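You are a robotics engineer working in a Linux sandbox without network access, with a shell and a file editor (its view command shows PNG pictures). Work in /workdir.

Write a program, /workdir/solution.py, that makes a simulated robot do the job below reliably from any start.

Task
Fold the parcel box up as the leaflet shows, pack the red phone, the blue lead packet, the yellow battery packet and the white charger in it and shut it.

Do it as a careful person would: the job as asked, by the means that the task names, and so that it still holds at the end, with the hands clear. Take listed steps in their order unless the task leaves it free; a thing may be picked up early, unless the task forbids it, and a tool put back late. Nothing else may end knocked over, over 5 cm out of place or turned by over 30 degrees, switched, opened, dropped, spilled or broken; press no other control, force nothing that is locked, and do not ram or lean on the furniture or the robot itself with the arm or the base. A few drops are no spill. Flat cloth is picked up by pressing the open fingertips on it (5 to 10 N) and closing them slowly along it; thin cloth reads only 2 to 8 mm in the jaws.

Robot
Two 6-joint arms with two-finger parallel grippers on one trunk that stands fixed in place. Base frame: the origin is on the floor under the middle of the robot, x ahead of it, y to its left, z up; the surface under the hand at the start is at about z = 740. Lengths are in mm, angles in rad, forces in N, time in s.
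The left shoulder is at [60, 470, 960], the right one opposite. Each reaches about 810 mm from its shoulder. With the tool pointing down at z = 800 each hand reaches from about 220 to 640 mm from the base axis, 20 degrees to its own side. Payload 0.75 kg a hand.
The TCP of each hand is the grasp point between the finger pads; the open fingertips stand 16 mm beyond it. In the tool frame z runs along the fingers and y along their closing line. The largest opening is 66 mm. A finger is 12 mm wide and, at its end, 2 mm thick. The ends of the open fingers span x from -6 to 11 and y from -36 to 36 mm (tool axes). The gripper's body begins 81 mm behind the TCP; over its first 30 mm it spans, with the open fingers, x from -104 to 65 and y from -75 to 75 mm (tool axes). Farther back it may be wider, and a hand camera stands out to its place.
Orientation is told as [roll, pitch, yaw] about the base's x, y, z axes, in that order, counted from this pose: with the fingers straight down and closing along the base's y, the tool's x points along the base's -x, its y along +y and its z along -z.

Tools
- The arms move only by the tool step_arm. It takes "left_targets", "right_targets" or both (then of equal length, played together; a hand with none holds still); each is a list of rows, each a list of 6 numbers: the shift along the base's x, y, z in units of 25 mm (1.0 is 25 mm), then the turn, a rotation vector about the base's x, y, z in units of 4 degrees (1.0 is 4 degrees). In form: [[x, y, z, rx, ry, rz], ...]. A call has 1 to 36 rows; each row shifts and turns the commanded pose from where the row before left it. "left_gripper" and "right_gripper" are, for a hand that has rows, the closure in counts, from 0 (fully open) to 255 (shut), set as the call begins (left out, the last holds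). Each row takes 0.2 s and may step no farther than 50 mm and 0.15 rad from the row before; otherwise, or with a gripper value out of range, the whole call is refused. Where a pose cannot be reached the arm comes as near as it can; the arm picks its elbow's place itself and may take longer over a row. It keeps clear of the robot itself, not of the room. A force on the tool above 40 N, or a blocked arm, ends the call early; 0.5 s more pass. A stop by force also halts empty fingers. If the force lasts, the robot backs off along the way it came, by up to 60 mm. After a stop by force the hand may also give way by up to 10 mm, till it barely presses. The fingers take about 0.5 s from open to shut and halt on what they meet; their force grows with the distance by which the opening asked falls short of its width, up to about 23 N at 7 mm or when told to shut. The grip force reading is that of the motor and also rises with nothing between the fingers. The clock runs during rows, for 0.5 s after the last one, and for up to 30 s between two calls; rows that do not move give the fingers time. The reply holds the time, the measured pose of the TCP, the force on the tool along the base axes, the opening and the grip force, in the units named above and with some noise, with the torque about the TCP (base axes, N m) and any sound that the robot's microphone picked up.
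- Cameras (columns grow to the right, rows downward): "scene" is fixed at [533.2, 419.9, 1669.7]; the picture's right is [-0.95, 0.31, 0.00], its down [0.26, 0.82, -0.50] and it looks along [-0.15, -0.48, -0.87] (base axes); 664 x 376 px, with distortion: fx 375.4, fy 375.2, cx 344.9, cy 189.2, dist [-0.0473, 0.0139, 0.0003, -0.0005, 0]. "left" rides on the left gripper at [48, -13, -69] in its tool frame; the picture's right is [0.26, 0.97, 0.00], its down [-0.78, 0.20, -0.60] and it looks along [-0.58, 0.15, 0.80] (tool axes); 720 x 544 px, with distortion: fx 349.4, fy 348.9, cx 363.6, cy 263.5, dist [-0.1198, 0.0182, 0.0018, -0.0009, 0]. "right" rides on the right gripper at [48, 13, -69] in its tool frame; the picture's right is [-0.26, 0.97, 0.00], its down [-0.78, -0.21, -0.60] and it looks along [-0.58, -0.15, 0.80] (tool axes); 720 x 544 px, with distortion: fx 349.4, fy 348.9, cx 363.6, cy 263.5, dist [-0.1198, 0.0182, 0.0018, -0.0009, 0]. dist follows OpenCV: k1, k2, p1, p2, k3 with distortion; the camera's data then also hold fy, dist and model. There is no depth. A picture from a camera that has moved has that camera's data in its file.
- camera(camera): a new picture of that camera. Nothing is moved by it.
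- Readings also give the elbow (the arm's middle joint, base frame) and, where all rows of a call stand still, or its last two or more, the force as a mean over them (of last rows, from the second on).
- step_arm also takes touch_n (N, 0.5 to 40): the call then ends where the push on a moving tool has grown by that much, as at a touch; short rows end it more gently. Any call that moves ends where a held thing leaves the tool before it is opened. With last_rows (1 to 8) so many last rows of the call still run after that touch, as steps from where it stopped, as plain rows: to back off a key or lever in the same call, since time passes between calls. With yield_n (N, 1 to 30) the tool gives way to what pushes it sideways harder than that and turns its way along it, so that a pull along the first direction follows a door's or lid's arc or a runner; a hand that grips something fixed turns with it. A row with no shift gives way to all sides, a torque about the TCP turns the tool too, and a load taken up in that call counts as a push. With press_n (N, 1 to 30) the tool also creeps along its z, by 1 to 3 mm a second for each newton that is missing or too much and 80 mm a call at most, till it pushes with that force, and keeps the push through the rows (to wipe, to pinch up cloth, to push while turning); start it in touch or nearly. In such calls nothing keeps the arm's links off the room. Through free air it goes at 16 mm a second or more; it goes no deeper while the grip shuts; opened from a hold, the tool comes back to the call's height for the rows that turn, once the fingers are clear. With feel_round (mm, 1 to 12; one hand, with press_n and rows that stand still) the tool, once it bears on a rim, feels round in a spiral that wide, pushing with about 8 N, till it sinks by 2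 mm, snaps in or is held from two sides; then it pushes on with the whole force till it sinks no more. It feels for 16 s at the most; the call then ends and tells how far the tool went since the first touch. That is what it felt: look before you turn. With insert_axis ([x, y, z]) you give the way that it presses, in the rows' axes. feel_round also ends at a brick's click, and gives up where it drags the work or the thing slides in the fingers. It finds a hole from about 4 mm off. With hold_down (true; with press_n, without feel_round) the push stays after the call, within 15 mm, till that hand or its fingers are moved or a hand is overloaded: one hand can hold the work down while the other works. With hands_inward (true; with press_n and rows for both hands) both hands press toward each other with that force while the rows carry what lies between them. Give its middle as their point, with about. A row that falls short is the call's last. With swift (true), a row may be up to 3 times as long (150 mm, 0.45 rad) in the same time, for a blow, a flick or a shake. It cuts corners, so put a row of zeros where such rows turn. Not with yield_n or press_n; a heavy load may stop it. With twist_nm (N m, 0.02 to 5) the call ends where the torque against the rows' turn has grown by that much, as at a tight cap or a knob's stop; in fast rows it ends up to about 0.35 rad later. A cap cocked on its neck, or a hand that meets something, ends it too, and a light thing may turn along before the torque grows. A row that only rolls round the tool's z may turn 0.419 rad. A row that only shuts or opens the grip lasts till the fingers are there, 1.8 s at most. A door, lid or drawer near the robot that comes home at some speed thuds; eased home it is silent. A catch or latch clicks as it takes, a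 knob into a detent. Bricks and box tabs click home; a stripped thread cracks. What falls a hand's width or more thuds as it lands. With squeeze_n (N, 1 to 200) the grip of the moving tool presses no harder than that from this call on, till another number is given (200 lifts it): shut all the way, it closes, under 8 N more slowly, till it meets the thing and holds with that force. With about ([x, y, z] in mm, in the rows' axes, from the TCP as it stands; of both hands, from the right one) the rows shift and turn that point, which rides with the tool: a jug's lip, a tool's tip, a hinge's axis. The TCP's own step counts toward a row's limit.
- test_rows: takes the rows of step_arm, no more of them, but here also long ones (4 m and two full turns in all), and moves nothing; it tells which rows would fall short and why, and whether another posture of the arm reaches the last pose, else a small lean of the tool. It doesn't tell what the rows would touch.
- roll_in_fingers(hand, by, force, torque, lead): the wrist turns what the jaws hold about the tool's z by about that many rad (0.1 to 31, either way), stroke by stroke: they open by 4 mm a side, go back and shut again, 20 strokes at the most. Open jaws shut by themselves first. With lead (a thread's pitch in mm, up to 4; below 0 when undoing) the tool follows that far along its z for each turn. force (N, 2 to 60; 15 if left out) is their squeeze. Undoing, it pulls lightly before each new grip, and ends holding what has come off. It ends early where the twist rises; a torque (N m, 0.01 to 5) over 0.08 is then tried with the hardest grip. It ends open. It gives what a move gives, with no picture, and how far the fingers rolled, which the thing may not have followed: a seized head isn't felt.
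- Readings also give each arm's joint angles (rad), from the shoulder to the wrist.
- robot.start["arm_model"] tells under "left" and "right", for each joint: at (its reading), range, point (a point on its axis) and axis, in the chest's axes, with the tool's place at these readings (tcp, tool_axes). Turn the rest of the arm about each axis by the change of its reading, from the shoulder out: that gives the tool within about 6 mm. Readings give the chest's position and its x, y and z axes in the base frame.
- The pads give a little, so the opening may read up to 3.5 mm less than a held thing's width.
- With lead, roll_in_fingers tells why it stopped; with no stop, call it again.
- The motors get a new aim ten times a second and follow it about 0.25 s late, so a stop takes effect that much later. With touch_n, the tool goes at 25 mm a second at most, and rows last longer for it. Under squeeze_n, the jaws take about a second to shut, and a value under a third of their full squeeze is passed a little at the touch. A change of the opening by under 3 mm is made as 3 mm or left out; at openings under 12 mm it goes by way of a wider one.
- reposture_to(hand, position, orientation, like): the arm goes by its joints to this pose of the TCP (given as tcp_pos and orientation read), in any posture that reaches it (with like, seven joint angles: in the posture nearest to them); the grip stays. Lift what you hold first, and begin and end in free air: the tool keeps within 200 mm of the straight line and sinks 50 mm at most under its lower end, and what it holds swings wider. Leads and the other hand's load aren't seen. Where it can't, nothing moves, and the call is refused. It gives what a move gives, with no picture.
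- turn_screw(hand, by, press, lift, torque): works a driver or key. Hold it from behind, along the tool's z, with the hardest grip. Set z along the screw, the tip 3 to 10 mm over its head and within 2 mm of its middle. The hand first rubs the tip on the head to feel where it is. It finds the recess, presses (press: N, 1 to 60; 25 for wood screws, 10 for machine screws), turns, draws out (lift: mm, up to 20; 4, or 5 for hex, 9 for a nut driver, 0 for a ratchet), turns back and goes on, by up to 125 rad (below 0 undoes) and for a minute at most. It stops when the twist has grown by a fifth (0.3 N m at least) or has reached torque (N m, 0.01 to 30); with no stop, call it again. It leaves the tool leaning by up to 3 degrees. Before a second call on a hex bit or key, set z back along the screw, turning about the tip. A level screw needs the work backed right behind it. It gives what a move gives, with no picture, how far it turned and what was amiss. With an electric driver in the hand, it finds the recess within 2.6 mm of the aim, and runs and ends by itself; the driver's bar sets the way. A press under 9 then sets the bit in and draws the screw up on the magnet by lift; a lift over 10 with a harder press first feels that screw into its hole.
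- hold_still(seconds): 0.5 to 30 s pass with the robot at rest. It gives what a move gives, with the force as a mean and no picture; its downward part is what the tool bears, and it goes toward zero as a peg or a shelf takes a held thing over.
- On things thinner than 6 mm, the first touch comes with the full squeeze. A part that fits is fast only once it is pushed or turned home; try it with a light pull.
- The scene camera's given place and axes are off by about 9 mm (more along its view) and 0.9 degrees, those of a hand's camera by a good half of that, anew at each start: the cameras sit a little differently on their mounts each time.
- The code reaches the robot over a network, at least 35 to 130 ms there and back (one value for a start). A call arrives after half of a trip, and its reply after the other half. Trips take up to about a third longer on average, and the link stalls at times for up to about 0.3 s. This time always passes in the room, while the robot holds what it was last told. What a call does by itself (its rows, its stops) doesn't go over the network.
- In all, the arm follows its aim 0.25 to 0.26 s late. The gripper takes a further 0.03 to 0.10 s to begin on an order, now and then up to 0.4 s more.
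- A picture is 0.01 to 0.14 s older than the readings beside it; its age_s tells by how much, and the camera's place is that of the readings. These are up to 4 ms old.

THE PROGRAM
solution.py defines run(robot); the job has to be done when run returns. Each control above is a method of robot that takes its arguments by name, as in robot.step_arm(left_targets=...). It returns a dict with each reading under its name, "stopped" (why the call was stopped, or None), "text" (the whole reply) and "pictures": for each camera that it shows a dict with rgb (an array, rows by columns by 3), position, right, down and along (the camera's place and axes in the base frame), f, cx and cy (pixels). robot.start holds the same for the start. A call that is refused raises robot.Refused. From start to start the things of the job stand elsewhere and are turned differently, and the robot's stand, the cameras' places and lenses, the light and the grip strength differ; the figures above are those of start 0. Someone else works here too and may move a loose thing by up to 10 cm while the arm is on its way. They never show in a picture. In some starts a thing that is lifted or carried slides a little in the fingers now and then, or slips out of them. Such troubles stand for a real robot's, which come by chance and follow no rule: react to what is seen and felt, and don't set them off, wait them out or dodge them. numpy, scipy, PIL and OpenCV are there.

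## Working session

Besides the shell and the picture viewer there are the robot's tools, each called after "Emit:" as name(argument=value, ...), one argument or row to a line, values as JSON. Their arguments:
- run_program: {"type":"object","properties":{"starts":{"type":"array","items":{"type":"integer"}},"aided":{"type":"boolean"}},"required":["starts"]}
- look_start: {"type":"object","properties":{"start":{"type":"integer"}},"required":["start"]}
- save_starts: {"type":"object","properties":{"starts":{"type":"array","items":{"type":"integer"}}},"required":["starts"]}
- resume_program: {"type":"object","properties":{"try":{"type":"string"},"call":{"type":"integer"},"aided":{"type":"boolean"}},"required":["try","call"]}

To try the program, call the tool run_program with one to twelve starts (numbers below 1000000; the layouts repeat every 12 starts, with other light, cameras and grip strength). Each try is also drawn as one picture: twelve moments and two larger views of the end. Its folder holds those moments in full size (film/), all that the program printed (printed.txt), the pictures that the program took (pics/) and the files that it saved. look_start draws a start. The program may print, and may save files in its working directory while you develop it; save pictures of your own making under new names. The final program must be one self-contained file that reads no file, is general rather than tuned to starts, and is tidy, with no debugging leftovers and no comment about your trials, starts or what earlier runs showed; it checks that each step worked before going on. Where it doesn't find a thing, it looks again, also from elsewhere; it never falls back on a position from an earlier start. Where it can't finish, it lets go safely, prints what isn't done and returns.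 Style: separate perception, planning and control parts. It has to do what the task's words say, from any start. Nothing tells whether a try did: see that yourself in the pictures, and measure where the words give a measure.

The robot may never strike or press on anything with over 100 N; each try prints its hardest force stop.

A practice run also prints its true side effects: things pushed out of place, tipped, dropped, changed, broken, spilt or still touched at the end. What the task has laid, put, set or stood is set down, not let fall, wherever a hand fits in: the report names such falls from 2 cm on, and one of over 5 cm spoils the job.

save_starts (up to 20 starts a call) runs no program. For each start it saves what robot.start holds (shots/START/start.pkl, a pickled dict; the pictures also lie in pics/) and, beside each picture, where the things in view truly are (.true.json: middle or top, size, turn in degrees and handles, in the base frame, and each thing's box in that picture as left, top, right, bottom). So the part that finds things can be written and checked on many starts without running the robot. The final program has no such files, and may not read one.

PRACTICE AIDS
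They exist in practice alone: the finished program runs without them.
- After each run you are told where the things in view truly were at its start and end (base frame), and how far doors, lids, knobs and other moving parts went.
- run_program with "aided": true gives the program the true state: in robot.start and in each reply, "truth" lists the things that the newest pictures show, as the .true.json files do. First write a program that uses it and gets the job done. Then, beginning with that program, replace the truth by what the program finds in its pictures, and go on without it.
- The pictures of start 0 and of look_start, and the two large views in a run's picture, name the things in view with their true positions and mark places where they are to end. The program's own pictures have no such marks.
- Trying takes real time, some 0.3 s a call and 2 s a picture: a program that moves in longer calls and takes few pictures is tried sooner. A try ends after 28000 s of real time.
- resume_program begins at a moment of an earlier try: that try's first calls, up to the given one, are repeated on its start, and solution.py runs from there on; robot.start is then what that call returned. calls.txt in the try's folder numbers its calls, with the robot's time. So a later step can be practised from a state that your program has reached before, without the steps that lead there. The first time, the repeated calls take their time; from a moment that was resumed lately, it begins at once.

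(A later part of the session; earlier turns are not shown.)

```bash
cd /workdir && cat src/c_moves.py
```

```text
# ======================================================================================
# Planning: what the hands do at each fold
#
# A script is a generator of the actions below, told in the box frame. It reads the hinge angles from a dict that
# is kept up to date while it runs, so the same script can be rehearsed and then performed.
# ======================================================================================

# A pose of the tip, and a force to push with at a point of the tip frame.
Aim = namedtuple("Aim", "p R force point")
# Goes to an aim through free air and looks at the box from there.
Approach = namedtuple("Approach", "side aim grip")
# Follows the aims at pace (mm a row) and stays for wait (s). A free move ends out of touch.
Move = namedtuple("Move", "side aims grip squeeze pace wait free", defaults=(None, None, 8, 0, False))
# Presses harder, along the aim's force at first, till the hand is at the aim, and stays there.
Push = namedtuple("Push", "side aim wait")
# Presses a panel onto the table with both fingertips and stays so.
Hold = namedtuple("Hold", "side panel x y azimuth lean spin width force", defaults=(0, OPEN, 19))
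# Takes a hand out of the way.
Leave = namedtuple("Leave", "side")
# Tells for some hinges the lowest, likeliest and highest angle that they may have now, or have if the tabs have clicked.
Expect = namedtuple("Expect", "ranges clicked", defaults=(None,))
# Looks, from elsewhere if need be, till these hinges' angles are known.
Look = namedtuple("Look", "side hinges", defaults=((),))
# Picks a thing up from wherever it lies.
Take = namedtuple("Take", "name grasp")

MIDDLE = (TIP_MIDDLE, 0, 0)
SHUT = 0.0
SKIN = CARD / 2


def aim_at(p, R, point=MIDDLE, force=(0, 0, 0)):
    """The aim that puts a point of the tip frame at p, pushing there with the force."""
    return Aim(np.asarray(p, float) - R @ point, R, np.asarray(force, float), np.asarray(point, float))


def carried(frame, aim):
    return Aim(*compose(frame, aim), frame.R @ aim.force, aim.point)


def raised(aim, height):
    return Aim(aim.p + height * UP, aim.R, np.zeros(3), aim.point)


def tool(azimuth, lean=0, spin=0):
    """The fingers lean toward the azimuth, their closing line level; with no spin the camera looks that way too."""
    return yaw(azimuth) @ pitch(-lean) @ yaw(spin) @ DOWN


def along(radius, angle, behind=0.0):
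    """The point (u, z) that far along a panel raised by the angle, and behind it on its outer side."""
    c, s = cos_sin(angle)
    return np.array([radius * c + behind * s, radius * s - behind * c])


class Plane:
    """Aims in the upright plane across a hinge: u runs outward from the hinge, z up from it.

    The fingers close along u. Roll tips the wrist inward; pad tells how far outward from between the fingers
    the meant point lies; flip turns the hand half round."""

    def __init__(self, side, hinge, azimuth, flip):
        self.side, self.azimuth, self.flip = side, azimuth, flip
        self.origin, self.outward = np.r_[hinge, SKIN], np.r_[cos_sin(azimuth), 0]

    def aim(self, point, roll, pad, push=(0, 0)):
        R = yaw(self.azimuth) @ pitch(-roll) @ tool(90 * self.flip)
        return aim_at(self.origin + point[0] * self.outward + point[1] * UP, R, (TIP_MIDDLE, -self.flip * pad, 0),
                      push[0] * self.outward + push[1] * UP)


def flattened(hold):
    """The hinges that a hold takes down with it."""
    return [name for name in ("back wall", "lid") if hold.panel in carried_by(name)]


def hold_aim(hold, angles, gap=0.0, force=0.0):
    corner = (TIP_MIDDLE if not hold.lean else TIP_BACK if hold.spin else TIP_FRONT, 0, 0)
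    point = place(panel_poses(angles)[hold.panel], [(hold.x, hold.y, CARD + gap)])[0] if angles else (hold.x, hold.y, CARD + gap)
    return aim_at(point, tool(hold.azimuth, hold.lean, hold.spin), corner, (0, 0, -force))


def landing(angles, hold):
    """Brings a hand down for a hold."""
    def at(share, gap=0.0, force=0.0):
        return hold_aim(hold, {name: share * angles[name] for name in flattened(hold)}, gap, force)

    yield Approach(hold.side, raised(at(1, 8), 55), hold.width)
    yield Move(hold.side, [at(1, 8)], pace=12, free=True)
    if sum(angles[name] for name in flattened(hold)) > 3:
        yield Move(hold.side, [at(share) for share in (1, 0.8, 0.6, 0.4, 0.2, 0.05)], pace=10)
    yield Move(hold.side, [at(0), at(0, 0, hold.force)], pace=4)
    yield Expect({name: (0, 0, 0) for name in flattened(hold) if angles[name] > 1})


def pinch_up(angles, hinge, plane, length, inset, roll=32):
    """Starts a crease: one fingertip presses just inside it, the other squeezes the panel's edge and lifts it."""
    side, span = plane.side, length + inset - 2

    def at(roll, width, force=0, rise=0, pull=0):
        return plane.aim((-inset - 1, SKIN + rise), roll, -width / 2 - 1, (-pull, -force))

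    if angles[hinge] < 7:
        yield Approach(side, at(-2, OPEN, rise=45), OPEN)
    for _ in range(3):
        if angles[hinge] >= 7:
            return
        yield Move(side, [at(-2, OPEN, rise=8)], pace=12, free=True)
        yield Move(side, [at(-2, OPEN), at(-2, OPEN, 20)], pace=3)
        yield Move(side, [at(-2, span + 2, 22, pull=4)], span - 18, 18, wait=0.8)
        yield Move(side, [at(0.6 * roll, span - 1, 22, pull=4), at(roll, span - 3, 22, pull=4)], wait=4)
        yield Move(side, [at(0.7 * roll, span, 8), at(0.4 * roll, span, 4)], squeeze=6)
        yield Move(side, [at(0.2 * roll, OPEN, rise=3), at(-2, OPEN, rise=8), at(-2, OPEN, rise=45)], OPEN, free=True)
        yield Expect({hinge: (-2, 14, 36)})
        yield Look(side, [hinge])
    if angles[hinge] < 7:
        raise Trouble(f"the {hinge} does not come up")


def sweep_over(plane, length, start, end, radius, width=OPEN, roll=-2):
    """Takes a raised panel by its edge with the outer finger's pad, and over to the end angle."""
    def at(point):
        return plane.aim(point, roll, width / 2)

    edge = along(length, start)
    beside = np.array([edge[0] + 9, max(edge[1] - 12, 1)])
    yield Approach(plane.side, at((beside[0], edge[1] + 32)), width)
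    yield Move(plane.side, [at(beside + (0, 10))], pace=12, free=True)
    path = [beside]
    for angle in [*np.arange(start, end - 3, 10), end]:
        if angle <= 90:
            u, z = along(length - 7, angle)
            path.append((u, max(z - 1.5 * (length - 7 - radius), 1)))
        else:
            path.append(along(radius, angle, SKIN))
    yield Move(plane.side, [at(point) for point in path], pace=9)


def overfold(angles, hinge, plane, length, upright, rest):
    """Folds a panel so far past the rest angle that it springs back to it."""
    radius, end = length - 12, min((rest + 1) / 0.6, 172)
    yield from sweep_over(plane, length, angles[hinge], end, radius)
    yield Push(plane.side, plane.aim(along(radius, end, SKIN), -2, OPEN / 2, along(1, end + 90)), 6)
    back = [along(radius, angle, 3) for angle in np.arange(end - 20, 105, -20)]
    back += [(-upright, radius), (-upright, length + 8), (15, length + 45)]
    yield Move(plane.side, [plane.aim(point, -2, OPEN / 2) for point in back], pace=14, free=True)
    yield Expect({hinge: (50, rest, 120)})


def fold_side(angles, sx, hold, flip):
    name, ears = side_name(sx), [ear_name(sx, sy) for sy in (1, -1)]
    plane = Plane(OTHER[hold.side], (sx * SIDE_X, -52 * np.sign(hold.y)), 90 - 90 * sx, flip)
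    rest = 90.5 if angles[name] < 70 else 93
    yield hold
    yield from pinch_up(angles, name, plane, SIDE_LENGTH, 5.5)
    yield from overfold(angles, name, plane, SIDE_LENGTH, 8, rest)
    yield Expect({ear: (-50, -20, 6) for ear in ears})
    yield Look(plane.side, [name])


def fold_ear(angles, sx, sy, hold, lean):
    """Swings an ear in with one finger, then pinches it against its side so that it comes to rest square."""
    side, name, R = OTHER[hold.side], ear_name(sx, sy), tool(-90 * sy, lean)

    def at(inward, forward, pad, height=15):
        point = (sx * (SIDE_X - inward), sy * (EAR_Y - forward), height)
        return aim_at(point, R, (TIP_BACK, sx * sy * pad, 0))

    def behind_ear(angle, gap=SKIN, height=15):
        reach, inward = along(42, angle, gap)
        return at(inward, -reach, OPEN / 2, height)

    yield hold
    yield Look(side, [name])
    if angles[name] < 50:
        yield Approach(side, behind_ear(angles[name], 14, 85), OPEN)
        yield Move(side, [behind_ear(angles[name], 14)], pace=12, free=True)
        yield Move(side, [behind_ear(angle) for angle in np.linspace(angles[name], 108, 9)], pace=10, wait=1.2)
        yield Move(side, [at(40, -66, OPEN / 2)], pace=12)
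    else:
        yield Approach(side, at(30, -66, -OPEN / 2, 85), OPEN)
    yield Move(side, [at(30, forward, -OPEN / 2) for forward in (-66, 0, 30)], pace=12)
    yield Move(side, [at(10 - SKIN, 38, 0)], 20, wait=6)
    straighten = [at(inward, 45, OPEN / 2, height) for inward, height in ((-8, 45), (4, 45), (4, 45), (-4, 50), (-4, 100))]
    yield Move(side, [at(20, 45, 0), *straighten], OPEN, pace=12, free=True)
    yield Expect({side_name(sx): (70, 89, 104), name: (-40, 89, 120)})
    yield Look(side, [side_name(sx), name])


def crease_inner_wall(angles, hold, flip):
    """Folds the inner wall flat onto the front wall, which breaks both creases of the wall's top."""
    side = OTHER[hold.side]
    yield hold
    yield from pinch_up(angles, "inner wall", Plane(side, (0, TOP_Y), -90, flip), TOP_Y - INNER_EDGE, 1, 29)
    plane = Plane(side, (0, INNER_Y), -90, flip)
    yield from sweep_over(plane, INNER_Y - INNER_EDGE, angles["wall top"] + angles["inner wall"], 85, 38)

    def at(angle, force=0):
        return plane.aim(along(34, angle) + (0, 2), -5, 11, (0, -force))

    yield Move(side, [at(85)], 22, wait=0.4)
    yield Move(side, [*map(at, range(105, 166, 15)), at(177, 4), at(177, 16)], pace=10, wait=5)
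    yield Move(side, [*map(at, (170, 150, 120, 100)), plane.aim((-6, 100), -5, 11)], pace=14, free=True)
    yield Expect({"wall top": (11, 11, 11), "inner wall": (30, 89, 120)})
    yield Look(side, ["inner wall"])


def strip_point(wall, top, inner, radius, behind=0.0):
    """A point of the inner wall, seen from the front crease; the angles are counted from the table."""
    return along(FRONT_Y - TOP_Y, wall) + along(TOP_Y - INNER_Y, top) + along(radius, inner, behind)


def raise_front_wall(angles, hold, flip):
    """Takes the upright inner wall by its faces and pulls the front wall up by it."""
    side = OTHER[hold.side]
    plane = Plane(side, (0, FRONT_Y), -90, flip)

    def at(wall, inner=90, force=0, rise=0):
        return plane.aim(strip_point(wall, wall + 8, inner, 35) + (0, rise), inner - 90, 0, along(force, wall + 90))

    yield hold
    wall, inner = angles["front wall"], angles["front wall"] + angles["wall top"] + angles["inner wall"]
    yield Approach(side, raised(at(wall, (inner + 90) / 2), 60), OPEN)
    yield Move(side, [at(wall, (inner + 90) / 2)], free=True)
    yield Move(side, [at(wall)], SHUT, wait=1.2)
    pulls = [(5, 90, 4), (15, 90, 7), (30, 90, 5), (45, 90, 4), (60, 90, 3), (75, 88, 3), (85, 86, 3)]
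    yield Move(side, [at(*pull) for pull in pulls if pull[0] > wall], pace=6, wait=3)
    yield Move(side, [at(60), at(50)], pace=10)
    yield Move(side, [at(50), at(50), plane.aim((15, 85), 0, 0), plane.aim((15, 135), -5, 0)], OPEN, pace=15, free=True)
    yield Expect({"front wall": (0, 46, 76), "inner wall": (0, 32, 110)})
    yield Look(side, ["front wall", "inner wall"])


def lock_front_wall(angles, hold, flip, sx, press_flip):
    """Rolls the inner wall over the ears, pinches the double wall, and presses its tabs home with the other hand."""
    side, helper = OTHER[hold.side], hold.side
    plane = Plane(side, (0, FRONT_Y), -90, flip)

    def on_inner_wall(wall, inner, gap=0):
        return plane.aim(along(56, wall) + along(40, inner, gap), -18, -OPEN / 2 - 2)

    def on_top(height, force=0, behind=0):
        top = Plane(helper, (sx * 88, FRONT_Y + 4.5 + behind), 90 + 90 * sx, press_flip)
        return top.aim((0, 60 + height), 26, 0, (0, -force))

    wall, inner = angles["front wall"], angles["front wall"] + angles["wall top"] + angles["inner wall"]
    if wall < 80 or inner < 220:
        yield hold
        yield Approach(side, raised(on_inner_wall(wall, inner, 20), 45), OPEN)
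        yield Move(side, [on_inner_wall(wall, inner, 20)], pace=15, free=True)
        turns = [(wall + 5, inner), (70, 110), (85, 140), (88, 165), (88, 185)]
        yield Move(side, [on_inner_wall(max(wall, pair[0]), max(inner, pair[1])) for pair in turns])
        for width, height, roll in ((55, 37, -18), (45, 37, -18), (41, 28, -18), (35, 24, -14), (27, 22, -8), (18, 20, -3)):
            yield Move(side, [plane.aim((SKIN + max(width - 45, 0), height), roll, width / 2, (-5, -3))], width, wait=0.4)
    else:
        yield Approach(side, plane.aim((-3.3, 115), 0, 0), 50)
        yield Move(side, [plane.aim((-6, 22), 0, 0)], pace=10, free=True)
    yield Move(side, [plane.aim((SKIN, 20), 0, 5, (-2, 0))], SHUT, wait=1.4)
    pinch = plane.aim((-1, 22), 0, 4, (0, -8))
    yield Move(side, [pinch], wait=0.4)
    yield Expect({"front wall": (90, 90, 90), "wall top": (58, 58, 58), "inner wall": (121, 121, 121)})
    yield Approach(helper, on_top(30, behind=45), SHUT)
    yield Move(helper, [on_top(14), on_top(8)], free=True)
    yield Move(helper, [on_top(0), on_top(-1, 10), on_top(-2, 20)], pace=4, wait=0.4)
    for squeeze in (14, 8):
        yield Move(side, [pinch], SHUT, squeeze, wait=0.6)
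    yield Move(helper, [on_top(-3, 25)], pace=4, wait=0.4)
    yield Move(side, [plane.aim((-3.3, 22), 0, 0)], 30, wait=0.4)
    yield Move(helper, [on_top(-3), on_top(16), on_top(30, behind=45)], pace=12, free=True)
    yield Leave(helper)
    yield Move(side, [plane.aim((-3.3, 115), 0, 0)], pace=15, free=True)
    yield Expect({"front wall": (30, 88, 94), "wall top": (10, 57, 57), "inner wall": (25, 120, 125)},
                 {"front wall": (30, 90, 94), "wall top": (86, 86, 86), "inner wall": (93, 93, 93)})
    yield Look(side, ["front wall", "inner wall"])


def lid_point(wall, lid, radius, behind=SKIN):
    """A point of the lid, seen from the back crease; lid is the angle of its own crease."""
    return along(LID_Y - BACK_Y, wall) + along(radius, wall + lid, behind)


def raise_back_wall(angles, hold, flip):
    """Scoops the lid up by its flap till the back wall stands and the lid's crease is broken."""
    side = OTHER[hold.side]
    plane = Plane(side, (0, BACK_Y), 90, flip)
    yield hold
    if angles["back wall"] + angles["lid"] < 4:
        yield from pinch_up(angles, "flap", Plane(side, (0, FLAP_Y), 90, flip), FLAP_EDGE - FLAP_Y, 10)
    start = angles["back wall"] + 0.75 * angles["lid"]
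    below = max(start - 5, 0)
    yield Approach(side, plane.aim(along(270, start) + (0, 40), -30, OPEN / 2), OPEN)
    yield Move(side, [plane.aim(along(269, below) + (0, rise), -42, OPEN / 2) for rise in (14, 3)], free=True)
    swing = [plane.aim(along(np.interp(angle, (0, 50), (242, 232)), angle) + (0, 2), np.interp(angle, (20, 70), (-42, -20)),
                       OPEN / 2) for angle in np.linspace(below, 90, 13)]
    yield Move(side, swing, pace=10)

    def at(lid):
        return plane.aim(lid_point(90, lid, 177, 0), -20 - 0.3 * lid, 17)

    yield Move(side, [at(0)], 34, wait=0.4)
    yield Move(side, [*map(at, range(8, 41, 8))], wait=3)
    back = [plane.aim(along(radius, angle), -20, 17) for radius, angle in ((232, 80), (232, 70), (300, 65))]
    yield Move(side, [at(20), at(0), *back], pace=14, free=True)
    yield Expect({"back wall": (0, 42, 70), "lid": (0, 16, 36), "flap": (0, 19, 40)})
    yield Look(side, ["back wall", "lid"])


def fold_wing(angles, sx, hold, flip):
    name, plane = wing_name(sx), Plane(OTHER[hold.side], (sx * WING_X, 250), 90 - 90 * sx, flip)
    yield hold
    yield from pinch_up(angles, name, plane, WING_LENGTH, 11)
    yield from overfold(angles, name, plane, WING_LENGTH, 12, 101)
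    yield Look(plane.side, [name])


def fold_flap(angles, hold, flip):
    side, length = OTHER[hold.side], FLAP_EDGE - FLAP_Y
    plane = Plane(side, (0, FLAP_Y), 90, flip)

    def at(point, force=0):
        return plane.aim(point, -25, 12, (-force, 0))

    def at_edge(angle, depth, force=0, gap=0):
        return at(along(length, angle) + (0.47 * depth + gap, -depth), force)

    yield hold
    yield from pinch_up(angles, "flap", plane, length, 10)
    start = angles["flap"]
    depth = min(9, along(length, start)[1] - 2)
    yield Approach(side, raised(at_edge(start, depth, gap=12), 50), 24)
    yield Move(side, [at_edge(start, depth, gap=12)], pace=12, free=True)
    rise = [at_edge(start, depth, 3), *(at_edge(angle, 9, 3) for angle in (22, 35, 50) if angle > start + 3)]
    yield Move(side, rise + [at(along(37, angle, SKIN), 2) for angle in (65, 80, 95, 108)], pace=7, wait=4)
    yield Move(side, [at((8, 40)), at((22, 62)), at((40, 110))], pace=12, free=True)
    yield Expect({"flap": (10, 60, 90)})
    yield Look(side, ["flap"])


def flap_point(wall, lid, flap, radius, behind=SKIN):
    return lid_point(wall, lid, FLAP_Y - LID_Y, 0) + along(radius, wall + lid + flap, behind)


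def lift_lid(angles, side, flip):
    """Takes the flat lid up by its flap; let go from above, it stays high enough for a finger to get under it."""
    plane = Plane(side, (0, BACK_Y), 90, flip)

    def at(wall, lid, flap, radius=32):
        return plane.aim(flap_point(wall, lid, flap, radius, 0), wall + lid + flap - 90, 0)

    now = np.array([angles["back wall"], angles["lid"], angles["flap"]])
    top = np.array([36, 15, now[2] - 8])
    yield Approach(side, at(*now, 85), 44)
    now = np.array([angles["back wall"], angles["lid"], angles["flap"]])
    yield Move(side, [at(*now, 60), at(*now)], free=True)
    yield Move(side, [at(*now)], SHUT, wait=1)
    yield Move(side, [at(*(now + share * (top - now))) for share in np.linspace(0.2, 1, 5)], wait=2)
    yield Move(side, [at(*top), at(*top), at(*top, 70), at(*top, 110)], OPEN, pace=12, free=True)
    yield Expect({"back wall": (0, 18, 50), "lid": (0, 13, 36), "flap": (20, now[2], 90)})
    yield Look(side, ["back wall", "lid"])


def shut_lid(angles, side, flip, back_flip):
    """One hand brings the lid forward and backs the box; the other takes the lid's corner and tucks the flap in."""
    backer = OTHER[side]
    back, front = Plane(backer, (0, BACK_Y), 90, back_flip), Plane(side, (0, BACK_Y), 90, flip)

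    def before_box(y, z):
        return aim_at((0, y, z), tool(90, 62), (TIP_BACK, 0, 0))

    def behind_lid(wall, lid, radius, roll, gap=SKIN):
        return back.aim(lid_point(wall, lid, radius, gap), roll, -OPEN / 2 - 2)

    def astride(lid, flap, on_lid, on_flap, rise=0):
        upper, lower = lid_point(90, lid, FLAP_Y - LID_Y - on_lid), flap_point(90, lid, flap, on_flap)
        span = upper - lower
        return front.aim((upper + lower) / 2 + (0, rise), np.degrees(np.arctan2(span[1], span[0])), 0), np.hypot(*span)

    def on_lid(lid, roll, width, force=0):
        return front.aim(lid_point(90, lid, 125), roll, width / 2, (0, -force))

    for _ in range(2):
        if angles["back wall"] + angles["lid"] < 18:
            yield from lift_lid(angles, backer, back_flip)
    if angles["back wall"] + angles["lid"] < 18:
        raise Trouble("the lid does not come up")
    yield Approach(side, before_box(-135, 85), 30)
    yield Move(side, [before_box(-110, 42), before_box(-84, 40)], free=True)
    wall, lid = angles["back wall"], angles["lid"]
    if wall + lid < 65:
        radius = np.interp(wall + lid, (20, 50), (135, 110))
        outside = back.aim(lid_point(wall, lid, radius, 12) + (75, 15), -62, -OPEN / 2 - 2)
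        yield Approach(backer, outside, OPEN)
        yield Move(backer, [behind_lid(wall, lid, radius, -62, 12), behind_lid(wall, lid, radius, -62)], pace=10)
        yield Move(backer, [behind_lid(wall + share * (60 - wall), lid + share * (18 - lid), radius - 20 * share, -62)
                            for share in (0.33, 0.66, 1)], pace=10)
    else:
        yield Approach(backer, behind_lid(wall, lid, 70, -46, 40), OPEN)
        yield Move(backer, [behind_lid(wall, lid, 60, -46, 8)], pace=10)
    yield Move(backer, [behind_lid(*pose, -46) for pose in ((75, 22, 70), (90, 30, 50), (90, 45, 50), (90, 60, 50))], wait=1)
    yield Expect({"back wall": (90, 90, 90), "lid": (34, 52, 70), "flap": (20, angles["flap"], 90)})
    yield Move(side, [before_box(-135, 45), before_box(-165, 110)], pace=14, free=True)
    yield Look(side, ["lid", "flap"])
    yield Approach(side, astride(angles["lid"], angles["flap"], 32, 38, 40)[0], OPEN)
    lid, flap = angles["lid"], angles["flap"]
    yield Move(side, [astride(lid, flap, 32, 38, 5)[0]], free=True)
    tuck = [((lid + 60) / 2, (flap + 74) / 2, 32, 37), (59, 80, 33, 36), (61, 95, 34, 35), (63, 110, 35, 33),
            (69, 110, 35, 31), (73, 107, 35, 29), (78, 101, 35, 24)]
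    for stage in tuck:
        aim, width = astride(*stage)
        yield Move(side, [aim], width, pace=5, wait=0.2)
    yield Move(side, [on_lid(80, 8, 42)])
    yield Move(side, [on_lid(81, 8, OPEN)], OPEN, wait=0.4)
    yield Move(side, [on_lid(90, 5, OPEN), on_lid(90, 5, OPEN, 8)], pace=4, wait=4)
    yield Expect({"back wall": (90, 90, 90), "lid": (92, 92, 92), "flap": (87, 87, 87)})
    yield Move(backer, [behind_lid(70, 50, 80, -46, 20), behind_lid(50, 50, 120, -35, 40)], pace=10, free=True)
    yield Move(side, [on_lid(90, 5, OPEN), raised(on_lid(90, 5, OPEN), 110)], pace=12, free=True)
    yield Leave(backer)
    yield Expect({"back wall": (60, 89, 92), "lid": (30, 93, 100)})
    yield Look(side, ["back wall", "lid"])


# ---- things ----

Grasp = namedtuple("Grasp", "side azimuth lean spin")
CARRY, PULL_OPENING = 75.0, 22.0


def grasp_aim(name, grasp, rise=0.0, force=0.0):
    """The aim for holding a thing across its width, in the thing's frame."""
    point = (0, 0, THINGS[name].size[2] / 2 - 2 + rise)
    return aim_at(point, tool(grasp.azimuth, grasp.lean, grasp.spin), force=(0, 0, -force))


def pull_aim(name, grasp, rise=0.0, force=0.0):
    """The aim for pressing the fingertips on a thing's top, in the thing's frame."""
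    return aim_at((0, 0, THINGS[name].size[2] + rise), tool(grasp.azimuth, grasp.lean, grasp.spin),
                  (TIP_BACK if grasp.spin else TIP_FRONT, 0, 0), (0, 0, -force))


def grasp_opening(name):
    return min(THINGS[name].size[0] + 18, OPEN)


def berth_frame(name):
    return on_table((*THINGS[name].berth, 0), CARD)


def set_down(name, grasp, frame):
    def at(rise, force=0):
        return carried(frame, grasp_aim(name, grasp, rise, force))

    yield Move(grasp.side, [at(CARRY), at(28)], pace=10, free=True)
    yield Move(grasp.side, [at(0), at(0, 3)], pace=4)
    yield Move(grasp.side, [at(0)], THINGS[name].size[0] + 4, wait=0.4)
    yield Move(grasp.side, [at(110)], pace=10, free=True)


def stow(angles, name, take, azimuth):
    put = take._replace(azimuth=azimuth)
    yield Take(name, take)
    yield Approach(put.side, carried(berth_frame(name), grasp_aim(name, put, CARRY)), None)
    yield from set_down(name, put, berth_frame(name))


# ---- the leaflet's steps: the least angles that show each to be done, and the scripts that can do it ----

Step = namedtuple("Step", "name least options")
FLIPS = (1, -1)


def variants(script, *choices):
    return [lambda angles, chosen=chosen: script(angles, *chosen) for chosen in itertools.product(*choices)]


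def side_step(sx):
    holds = [Hold(side, "base", -18 * sx, 68 * HANDED[side], -90 * HANDED[side], lean) for lean in (33, 24) for side in SIDES]
    return Step(f"fold up the {side_name(sx)}", {side_name(sx): 85}, variants(fold_side, [sx], holds, FLIPS))


def ear_step(sx, sy):
    side, wall = ("left", "front wall") if sy > 0 else ("right", "back wall")
    holds = [Hold(side, wall, 0, -108 * sy, 90 * sy, lean) for lean in (30, 20)]
    return Step(f"turn in the {ear_name(sx, sy)}", {ear_name(sx, sy): 82}, variants(fold_ear, [sx], [sy], holds, (30, 24)))


def front_steps():
    near, far = ([Hold("right", "base", 0, y, -90, lean, 0, 12) for lean in (33, 25)] for y in (20, 76))
    return [Step("crease the inner wall", {"inner wall": 55}, variants(crease_inner_wall, near, FLIPS)),
            Step("raise the front wall", {"front wall": 28}, variants(raise_front_wall, near, FLIPS)),
            Step("lock the front wall", {"front wall": 83, "wall top": 65, "inner wall": 85},
                 variants(lock_front_wall, far, FLIPS, [1], FLIPS))]


def back_step():
    holds = [Hold("left", "base", 0, 8, 90, lean, 180) for lean in (33, 25)]
    return Step("raise the back wall", {"back wall": 22, "lid": 7}, variants(raise_back_wall, holds, FLIPS))


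def lid_steps():
    def holds(x):
        return [Hold("left", "lid", x, 164, 90, lean) for lean in (33, 25)]

    wings = [Step(f"fold in the {wing_name(sx)}", {wing_name(sx): 93}, variants(fold_wing, [sx], holds(-8 * sx), FLIPS))
             for sx in (1, -1)]
    return [*wings, Step("crease the tuck flap", {"flap": 45}, variants(fold_flap, holds(8), FLIPS)),
            Step("shut the lid", {"back wall": 82, "lid": 86}, variants(shut_lid, ["left"], FLIPS, FLIPS))]


FOLDING = [side_step(1), side_step(-1), *(ear_step(sx, sy) for sy in (1, -1) for sx in (1, -1)), *front_steps(), back_step()]
CLOSING = lid_steps()
```

```bash
cd /workdir && cat src/d_control.py; cat dev/hook.py
```

```text
# ======================================================================================
# Control
# ======================================================================================

class Stopped(Trouble):
    """The robot ended a move early."""


def weight_torques(side, q):
    """What the arm's own weight asks of each joint, in N m."""
    tip, places, axes = arm_chain(side, q)
    centres = [*(places[1:5] + places[2:6]) / 2, tip.p + tip.R @ [-10, 0, -121]]
    torques = np.zeros(6)
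    for last, (centre, mass) in enumerate(zip(centres, (0.8, 0.35, 0.4, 0.15, 0.65)), 2):
        torques[:last] += (axes * np.cross(centre - places, -9.81e-3 * mass * UP)).sum(1)[:last]
    return torques


def tcp_pose(side, q):
    tip = tip_pose(side, q)
    return Pose(tip.p - TIP_AHEAD * tip.R[:, 2], tip.R)


def joints_at_tcp(side, tcp, near):
    """The joint angles at a pose of the TCP; those given as near where the pose doesn't settle them."""
    q = joints_for(side, Pose(tcp.p + TIP_AHEAD * tcp.R[:, 2], tcp.R))
    return q if np.abs(q - near).max() < 0.3 else near


def wrench_of(aim):
    return np.r_[aim.force, np.cross(aim.R @ aim.point, aim.force)]


class Arm:
    """Turns wanted joint angles and tool forces into rows, making up for sag, friction and the joints' give.

    A Kalman filter learns how far the robot's commanded pose is from the one kept here (shift and turn), each
    joint's friction, and a small shift that holds only near the present posture."""

    SAG = np.array([0, 3.3, 1.45, 12, 13, 0]) * 1e-3
    GIVE = 1 / np.array([130, 250, 400, 80, 80, 10.0])
    FRICTION = np.array([2.7, 18, 6.5, 2.3, 3.5, 3.4]) * 1e-3
    SCATTER = np.array([1, 2, 2, 1.5, 2, 2]) * 1e-3
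    SHIFT, TURN, RUB, LOCAL = slice(0, 3), slice(3, 6), slice(6, 12), slice(12, 15)

    def __init__(self, side, reply):
        self.side = side
        self.read(reply)
        self.slip, self.learnt_at = np.zeros(6), self.q
        self.x = np.r_[np.zeros(6), self.FRICTION, np.zeros(3)]
        self.P = np.diag(np.r_[np.zeros(6), 0.25 * self.FRICTION, np.ones(3)] ** 2)
        self.restart()

    def read(self, reply):
        coarse = np.delete(reply[self.side + "_joint angles"], 2)
        R = Rotation.from_euler("xyz", reply[self.side + "_orientation"]).as_matrix() @ DOWN
        fine = joints_at_tcp(self.side, Pose(np.array(reply[self.side + "_tcp_pos"]), R), coarse)
        self.q = fine if np.abs(fine - coarse).max() < 0.01 else coarse
        self.width = reply[self.side + "_gripper_width"]

    def restart(self):
        """Takes the robot's command to lie where the arm stands."""
        self.command = tcp_pose(self.side, self.q - self.SAG * weight_torques(self.side, self.q))
        self.goal, self.loaded, self.wrench = self.q.copy(), self.q.copy(), np.zeros(6)
        self.x[:6], self.P[:6], self.P[:, :6] = 0, 0, 0
        self.P[:6, :6] = np.diag([5.0] * 3 + [0.015] * 3) ** 2

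    def fade(self, q):
        return np.exp(-2 * np.linalg.norm((q - self.learnt_at)[:3]))

    def rubbing(self, weights):
        """The share of each joint's friction that is at work; the shoulder's grows with its load."""
        return self.slip * [1, 0.45 + abs(weights[1]) / 11.8, 1, 1, 1, 1]

    def row(self, goal, wrench):
        q = goal + self.GIVE * (jacobian(self.side, goal).T @ wrench) * 1e-3
        self.slip = np.clip(self.slip + (q - self.loaded) / 0.003, -1, 1)
        self.goal, self.loaded, self.wrench = goal, q, wrench
        weights = weight_torques(self.side, q)
        wanted = tcp_pose(self.side, q - self.SAG * weights + self.x[self.RUB] * self.rubbing(weights))
        shift = wanted.p - self.x[self.SHIFT] - self.fade(q) * self.x[self.LOCAL] - self.command.p
        spin = turn_vector(wanted.R @ turn(-self.x[self.TURN]) @ self.command.R.T)
        share = 1 / max(np.linalg.norm(shift) / 49, np.linalg.norm(spin) / 0.147, 1)
        self.command = Pose(self.command.p + share * shift, turn(share * spin) @ self.command.R)
        return (share * np.r_[shift / 25, np.degrees(spin) / 4]).tolist()

    def learn(self):
        """Learns from where the arm came to rest in free air."""
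        fade, self.learnt_at = self.fade(self.q), self.q
        keep = np.r_[np.ones(12), [fade] * 3]
        self.x, self.P = keep * self.x, np.outer(keep, keep) * self.P + np.diag(1 - keep ** 2)
        command = Pose(self.command.p + self.x[self.SHIFT] + self.x[self.LOCAL], self.command.R @ turn(self.x[self.TURN]))
        told, weights = joints_at_tcp(self.side, command, self.q), weight_torques(self.side, self.q)
        miss = self.q - (told + self.SAG * weights - self.x[self.RUB] * self.rubbing(weights))
        if told is self.q or np.abs(miss).max() > 0.06:
            return
        inverse = np.linalg.pinv(jacobian(self.side, told))
        H = np.c_[inverse[:, :3], inverse[:, 3:] @ command.R, -np.diag(self.rubbing(weights)), inverse[:, :3]]
        noise = np.diag(self.SCATTER ** 2 + (self.x[self.RUB] * (1 - np.abs(self.slip))) ** 2)
        noise += inverse @ np.diag([0.3] * 3 + [0.005] * 3) ** 2 @ inverse.T
        gain = self.P @ H.T @ np.linalg.inv(H @ self.P @ H.T + noise)
        self.x = self.x + gain @ miss
        self.P = self.P - gain @ H @ self.P


class Rig:
    """Plays paths on the robot's arms and takes its pictures."""

    def __init__(self, robot):
        self.robot, self.gains, self.clicks = robot, {}, 0
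        self.arms = {side: Arm(side, robot.start) for side in SIDES}

    def view(self, side, reply=None):
        picture = (reply or self.robot.camera(camera=side))["pictures"][side]
        self.gains[side] = grey_balance(picture["rgb"], self.gains.get(side))
        return View(side, picture, {side: arm.q for side, arm in self.arms.items()},
                    {side: arm.width for side, arm in self.arms.items()}, self.gains[side])

    def play(self, paths, grip=None, squeeze=None, free=False, carrying=False):
        """Follows lists of (joint angles, wrench), one for each arm that moves; the rest is told of the first.

        Card that slides out of the fingers doesn't end it."""
        (side, path), *_ = paths.items()
        orders = {} if grip is None else {side + "_gripper": int(np.clip(255 * (1 - grip / OPEN), 0, 255))}
        if orders or squeeze:
            orders["squeeze_n"] = squeeze or 200
        other = self.arms[OTHER[side]]
        kept, done, losses = [(other.goal, other.wrench)] * len(path), 0, 0
        while done < len(path):
            stopped = self.step({name: points[done:done + 36] for name, points in paths.items()}, orders)
            row = re.search(r"row (\d+)", stopped or "")
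            if not stopped:
                done += 36
            elif carrying or "left the tool" not in stopped or not row or losses > 2:
                raise Stopped(stopped.split(";")[0])
            else:
                done, losses, paths = done + int(row.group(1)) - 1, losses + 1, {**paths, other.side: kept}
        arm = self.arms[side]
        if np.linalg.norm(tip_pose(side, arm.q).p - tip_pose(side, arm.goal).p) > 30:
            self.step({side: [(arm.q, np.zeros(6))] * 12}, {})
            raise Stopped(f"the {side} arm is held up")
        if free:
            arm.learn()

    def step(self, paths, orders):
        """Makes one call; returns why it was stopped, if it was."""
        rows = {side + "_targets": [self.arms[side].row(*point) for point in path] for side, path in paths.items()}
        reply = self.robot.step_arm(**rows, **orders)
        self.clicks += reply["text"].count("click")
        for arm in self.arms.values():
            arm.read(reply)
            if "measured one" in (reply["stopped"] or ""):
                arm.restart()
        return reply["stopped"]


class Hands:
    """Carries out the actions of scripts, and keeps the belief up to date by looking."""

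    def __init__(self, rig, belief, planner):
        self.rig, self.belief, self.planner = rig, belief, planner
        self.angles = belief.angles()
        self.touching = dict.fromkeys(SIDES, False)
        self.holds = dict.fromkeys(SIDES)
        self.loads = dict.fromkeys(SIDES)
        self.pressed_down = {side: {} for side in SIDES}

    def tip(self, side):
        return tip_pose(side, self.rig.arms[side].q, self.belief.calibration(side))

    def aimed(self, side):
        return tip_pose(side, self.rig.arms[side].goal, self.belief.calibration(side))

    def joints(self, side, pose):
        q = joints_for(side, pose, self.belief.calibration(side))
        if joint_ease(q) < -6.5:
            raise Trouble(f"the {side} hand can't reach the work")
        return q

    def bodies(self, side):
        arm = self.rig.arms[side]
        return self.planner.arm_bodies(side, arm.q, arm.width)

    def follow(self, side, aims, grip=None, squeeze=None, pace=8, wait=0, free=False):
        """Moves on straight lines through aims that are told in the base frame."""
        arm, path = self.rig.arms[side], []
        start, wrench = self.aimed(side), arm.wrench
        for aim in aims:
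            shift, spin = aim.p - start.p, turn_vector(aim.R @ start.R.T)
            more = wrench_of(aim) - wrench
            count = int(max(np.linalg.norm(shift) / pace, np.linalg.norm(spin) / 0.075, np.linalg.norm(more[:3]) / 5.01)) + 1
            for share in np.arange(1, count + 1) / count:
                q = self.joints(side, Pose(start.p + share * shift, turn(share * spin) @ start.R))
                if np.abs(q - (path[-1][0] if path else arm.goal)).max() > 1:
                    raise Trouble(f"the {side} wrist can't follow the work")
                path.append((q, wrench + share * more))
            start, wrench = aim, wrench + more
        if not free and not self.touching[side]:
            self.belief.jostle()
        if grip:
            self.loads[side] = None
        self.touching[side], self.holds[side] = True, None
        self.rig.play({side: path + path[-1:] * round(wait / 0.2)}, grip, squeeze, free, bool(self.loads[side]))
        self.touching[side] = not free

    def push(self, side, aim, wait):
        force, held = aim.force, 0.0
        for _ in range(14):
            lag = place(aim, [aim.point])[0] - place(self.tip(side), [aim.point])[0]
            if abs(lag @ aim.force) > 1.5:
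                force = force + 0.6 * lag
                force *= min(1, 22 / np.linalg.norm(force))
            else:
                held += 1.5
            if held >= wait:
                break
            self.follow(side, [aim._replace(force=force)], wait=0.8)
        self.follow(side, [raised(aim, 0)])

    def withdraw(self, side, grip=None):
        """Backs a hand out of touch along its fingers, or upward where the arm can't do that."""
        if not self.touching[side]:
            return
        self.belief.suppose({name: (0, angle / 3, angle + 6) for name, angle in self.pressed_down[side].items()})
        self.pressed_down[side] = {}
        tip = self.aimed(side)
        here = Aim(*tip, np.zeros(3), np.zeros(3))
        back, home = -tip.R[:, 2], SHOULDER[side] - tip.p
        for way in (90 * back, 50 * back + 50 * UP, 90 * UP + 0.08 * home, 50 * back, 50 * UP + 0.1 * home, 0.15 * home):
            if joint_ease(joints_for(side, Pose(tip.p + way, tip.R), self.belief.calibration(side))) > -4:
                return self.follow(side, [here, here, here._replace(p=tip.p + way)], grip, pace=12, free=True)
        raise Trouble(f"the {side} hand can't back away")

    def travel(self, side, q, grip=None):
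        """Goes to a posture through free air; the other hand makes way unless it is at work."""
        self.withdraw(side)
        arm, other = self.rig.arms[side], OTHER[side]
        width = max(arm.width, grip or 0)
        idle = not self.touching[other] and not self.parked(other) and q is not PARK
        if idle and gap(self.planner.arm_bodies(side, q, width), self.bodies(other)) < 45:
            self.park(other)
        try:
            postures = self.planner.route(side, arm.goal, q, width, self.bodies(other), self.loads[side])
        except Trouble:
            if not idle:
                raise
            self.park(other)
            postures = self.planner.route(side, arm.goal, q, width, self.bodies(other), self.loads[side])
        self.rig.play({side: [(q, np.zeros(6)) for q in postures]}, grip, None, True, bool(self.loads[side]))

    def parked(self, side):
        return np.abs(self.rig.arms[side].goal - PARK).max() < 0.1

    def park(self, side):
        if not self.parked(side):
            self.travel(side, PARK)

    def observe(self, side, search=False):
        """Takes a picture and corrects the belief by it; returns the view, and whether it showed the box."""
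        view = self.rig.view(side)
        self.belief.take_in(view, self.loads[side])
        borne = self.belief.update(view, search and not any(self.touching.values()))
        self.angles.update(self.belief.angles())
        return view, borne > 8

    def tour(self, side, target, count):
        """Takes a hand to one after another of the postures from which it sees the target."""
        arm = self.rig.arms[side]
        obstacle = self.bodies(OTHER[side]) if self.touching[OTHER[side]] else self.planner.arm_bodies(OTHER[side], PARK, OPEN)
        postures = list(self.planner.viewpoints(side, target, arm.width, obstacle))
        for _ in range(count):
            postures = [q for q in postures if np.linalg.norm(q - arm.goal) > 0.7]
            if not postures:
                return
            self.travel(side, min(postures, key=lambda q: np.linalg.norm(q - arm.goal)))
            yield

    def look(self, side, hinges=()):
        def unknown():
            return [name for name in hinges if name in self.belief.unsure]

        if hinges and not unknown():
            return
        seen = not self.parked(side) and self.observe(side)[1]
        for _ in range(2):
            if seen and not unknown():
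                return
            name = (unknown() or ["base"])[0]
            target = place(panel_poses(self.angles, self.belief.frame)[name], PANELS[name].solid.corners).mean(0)
            for _ in self.tour(side, target, 3):
                seen = self.observe(side, not seen)[1] or seen
                if seen and name not in self.belief.unsure:
                    break
        if not seen or unknown():
            raise Trouble(f"the {(unknown() or ['box'])[0]} can't be made out")

    def approach(self, side, aim, grip):
        for _ in range(4):
            goal = carried(self.belief.frame, aim)
            self.travel(side, self.joints(side, goal), grip)
            if self.observe(side)[1]:
                if np.linalg.norm(carried(self.belief.frame, aim).p - goal.p) < 15:
                    return
            else:
                for _ in self.tour(side, self.belief.frame.p, 3):
                    if self.observe(side, True)[1]:
                        break
                else:
                    raise Trouble("the box can't be made out")
                if np.linalg.norm(carried(self.belief.frame, aim).p - goal.p) < 6:
                    return self.travel(side, self.joints(side, carried(self.belief.frame, aim)))
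        raise Trouble("the box doesn't stay in its place")

    def hold(self, *holds):
        if all(self.holds[hold.side] == hold and self.rig.arms[hold.side].wrench.any() for hold in holds):
            return
        for side in SIDES:
            self.withdraw(side)
        for hold in holds:
            if flattened(hold):
                self.look(hold.side, flattened(hold))
            lifted = {name: self.angles[name] for name in flattened(hold) if self.angles[name] > 4}
            self.perform(landing(self.angles, hold))
            self.holds[hold.side], self.pressed_down[hold.side] = hold, lifted

    def slide(self, pressing, way):
        """Carries each hand's pressing aim along with the frame of what it presses on, through close-set spots."""
        paths = {}
        for side, aim in pressing.items():
            aims = [carried(on_table(spot, self.belief.x[HEIGHT]), aim) for spot in way]
            pulls = [(b.p - a.p) / max(np.linalg.norm(b.p - a.p), 4) * -0.35 * aim.force[2] for a, b in itertools.pairwise(aims)]
            aims = [aim._replace(force=aim.force + pull) for aim, pull in zip(aims[1:], pulls)] + aims[-1:] * 2
            paths[side], self.holds[side] = [(self.joints(side, aim), wrench_of(aim)) for aim in aims], None
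        self.rig.play(paths)

    def drag(self, holds, way):
        """Slides the box along a list of spots, unless it turns out not to lie at the first."""
        for side in SIDES:
            if side != holds[0].side:
                self.park(side)
        self.hold(*holds)
        offset = self.belief.spot - way[0]
        if np.abs(offset).max() < 15:
            self.belief.x[SPOT] = way[-1]
            self.belief.loosen(SPOT, (6, 6, 3))
            self.slide({hold.side: hold_aim(hold, {}, 0, hold.force) for hold in holds},
                       way + offset * np.linspace(1, 0, len(way))[:, None])
        for hold in holds:
            self.withdraw(hold.side)
        self.look(holds[0].side)

    def hover(self, name, side, aim, grip):
        """Goes to an aim in a thing's frame and takes a close look; returns the frame as it is seen from there."""
        expected = self.belief.things[name]
        self.travel(side, self.joints(side, carried(on_table(expected, self.belief.x[HEIGHT]), aim)), grip)
        view = self.rig.view(side)
        self.belief.take_in(view)
        if not self.belief.find_on_table(name, [view]):
            del self.belief.things[name]
            raise Trouble(f"the {name} is no longer where it was")
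        if np.abs(self.belief.things[name] - expected).max() > 18:
            raise Trouble(f"the {name} has been moved")
        return on_table(self.belief.things[name], self.belief.x[HEIGHT])

    def pull(self, name, grasp, way):
        side = grasp.side
        frame = self.hover(name, side, pull_aim(name, grasp, CARRY), OPEN)
        self.follow(side, [carried(frame, pull_aim(name, grasp, 10))], PULL_OPENING, pace=12, free=True)
        self.follow(side, [carried(frame, pull_aim(name, grasp, 0, force)) for force in (0, 10)], pace=4)
        offset, self.belief.things[name] = self.belief.things[name] - way[0], way[-1]
        self.slide({side: pull_aim(name, grasp, 0, 10)}, way + offset * np.linspace(1, 0, len(way))[:, None])
        self.withdraw(side)

    def take(self, name, grasp):
        side, aim = grasp.side, grasp_aim(name, grasp)
        frame = self.hover(name, side, raised(aim, CARRY), OPEN)
        self.follow(side, [carried(frame, raised(aim, 30))], grasp_opening(name), pace=14, free=True)
        self.follow(side, [carried(frame, aim)], pace=6)
        self.follow(side, [carried(frame, aim)], SHUT, wait=0.8)
        if abs(self.rig.arms[side].width + 1.5 - THINGS[name].size[0]) > 5:
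            raise Trouble(f"the fingers missed the {name}")
        self.loads[side] = THING_SOLIDS[name], Pose(-aim.p @ aim.R, aim.R.T)
        del self.belief.things[name]
        self.follow(side, [carried(frame, raised(aim, CARRY))], pace=10, free=True)

    def perform(self, script, frame=None):
        """Runs a script that is told in the box frame, or else in the given frame."""
        clicks = self.rig.clicks
        for action in script:
            here = frame or self.belief.frame
            if isinstance(action, Move):
                self.follow(action.side, [carried(here, aim) for aim in action.aims], *action[2:])
            elif isinstance(action, Push):
                self.push(action.side, carried(here, action.aim), action.wait)
            elif isinstance(action, Approach):
                self.approach(*action)
            elif isinstance(action, Hold):
                self.hold(action)
            elif isinstance(action, Take):
                self.take(*action)
            elif isinstance(action, Leave):
                self.park(action.side)
            elif isinstance(action, Look):
                self.look(*action)
            else:
                self.belief.suppose(action.clicked if action.clicked and self.rig.clicks > clicks else action.ranges)
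                self.angles.update(self.belief.angles())
import pickle, time, zlib, traceback, os
np.set_printoptions(precision=0, suppress=True, linewidth=250)
def short(k): return ''.join(w[0] for w in k.split()) if ' ' in k else k
class Proxy:
    def __init__(s, robot, n=0): s.r=robot; s.start=robot.start; s.Refused=robot.Refused; s.n=n; s.truth={}; s.last=robot.start; s.note(robot.start)
    def note(s, r):
        if r.get('truth'): s.truth={t['name'].replace('parcel box ','').replace('lid wing','wing').replace('lid flap','flap'):t for t in r['truth']}
    def __getattr__(s, name):
        def call(**k):
            r=getattr(s.r,name)(**k); s.n+=1; s.last=r; s.note(r)
            extra=[l for l in r['text'].split('\n') if l.startswith('heard')]
            if r['stopped'] or extra: LOG(f"#{s.n} ! {(r['stopped'] or '')[:90]} {extra}")
            return r
        return call
def LOG(*a):
    with open('log.txt','a') as f: print(*a,file=f)
def dev_run(robot, resume=None, stop=None, fix=False, most=4, calls=600):
    P=Proxy(robot); job=Job(P); first=0; looks=[]; T0=time.time()
    if resume:
        first=resume[1]; P.n,state=pickle.loads(zlib.decompress(open(f'/workdir/runs/{resume[0]}/task{first}.z','rb').read()))
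        for obj,d in zip((job.rig,job.belief,job.belief.table,job.hands),state): vars(obj).update(d)
    b,h,rig=job.belief,job.hands,job.rig; n0=P.n
    for k,g in b.unsure.items():
        if len(g)==2: b.unsure[k]=Guess(*g,b.angle(k),0.)
    def state(): return [{k:v for k,v in vars(o).items() if k not in('robot','rig','belief','planner','table') and not callable(v)} for o in (rig,b,b.table,h)]
    def errs():
        T=P.truth; o=''
        if 'parcel box' in T: t=T['parcel box']; o=f"d{np.r_[b.spot[:2]-t['centre'][:2],wrap(b.spot[2]-t['yaw'])]} "
        return o+' '.join(f"{short(k)}={T[k]['now']:.0f}"+(f"({b.angle(k):.0f}{'?'*(k in b.unsure)})" if abs(b.angle(k)-T[k]['now'])>2.5 or k in b.unsure else '') for k in HINGES if k in T and (abs(T[k]['now'])>2 or abs(b.angle(k))>2))
    view0=rig.view
    def view(side,reply=None):
        v=view0(side,reply)
        looks.append(dict(n=P.n,side=side,joints=v.joints,widths=v.widths,gains=rig.gains[side],truth=P.truth,load=h.loads[side],belief=pickle.dumps({k:v for k,v in vars(b).items() if k!='table' and not callable(v)})))
        return v
    rig.view=view; obs0=h.observe
    def observe(side,search=False):
        t=time.process_time(); v,ok=obs0(side,search); LOG(f"#{P.n} look {side[0]} {'ok' if ok else 'BAD'} {errs()}"+(f' t{time.process_time()-t:.0f}' if time.process_time()-t>4 else ''))
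        if fix:
            for k in HINGES:
                if k in P.truth and k not in b.unsure and abs(P.truth[k]['now']-b.angle(k))>6 and b.doubt(k)>0: b.expect(k,P.truth[k]['now'],3); LOG('   FIXED',k)
            h.angles.update(b.angles())
        return v,ok
    h.observe=observe; fol0=h.follow
    def follow(side,aims,*a,**k):
        fol0(side,aims,*a,**k); f=b.frame; arm=rig.arms[side]; tip=h.tip(side)
        LOG(f"#{P.n}   {side[0]} {(tip.p-f.p)@f.R} e{(tip.p-aims[-1].p)@f.R} F{np.array(P.last[side+'_ft_force'])@f.R} ff{aims[-1].force@f.R} w{arm.width:.0f} g{P.last[side+'_grasp_force']:.0f}")
    h.follow=follow
    def traced(obj,name,say):
        f0=getattr(obj,name)
        def f(*a):
            r=f0(*a); LOG(f'#{P.n} {name}',say(r,*a)); return r
        setattr(obj,name,f)
    def thing(r,name,views):
        t=P.truth.get(name); s=b.things.get(name)
        return name,r,s,b.packed.get(name),t and (t['centre'],t['yaw'],t['tilt'])
    traced(b,'find_on_table',thing); traced(b,'find_in_box',thing)
    traced(h,'drag',lambda r,holds,way:f"{[tuple(x[:7]) for x in holds]} {way[0]} {way[-1]} got {b.spot}"); traced(h,'hold',lambda r,*holds:f'{[tuple(x[:7]) for x in holds]} {b.spot}')
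    rec0=job.recover
    troubles=[]
    def recover(t,*a):
        LOG(f'#{P.n} TROUBLE',t); troubles.append(t)
        if len(troubles)>most or P.n-n0>calls: raise RuntimeError('too much trouble')
        rec0(t,*a)
    job.recover=recover; marks=[]
    try:
        for k,(name,f) in list(enumerate(job.tasks()))[first:stop]:
            open(f'task{k}.z','wb').write(zlib.compress(pickle.dumps((P.n,state())))); LOG(f'== {k} {name} #{P.n} t{time.time()-T0:.0f}'); marks.append(k)
            f()
        print('DONE')
    except Exception as e:
        print('FAILED in',marks[-1],repr(e)); LOG('FAILED',traceback.format_exc())
    try:
        open(f'task{marks[-1]+1}.z','wb').write(zlib.compress(pickle.dumps((P.n,state())))); LOG(f'== end #{P.n} t{time.time()-T0:.0f}')
        job.let_go()
        for side in SIDES: h.park(side)
    except Exception as e: print('let go',repr(e))
    pickle.dump(looks,open('looks.pkl','wb'))
```

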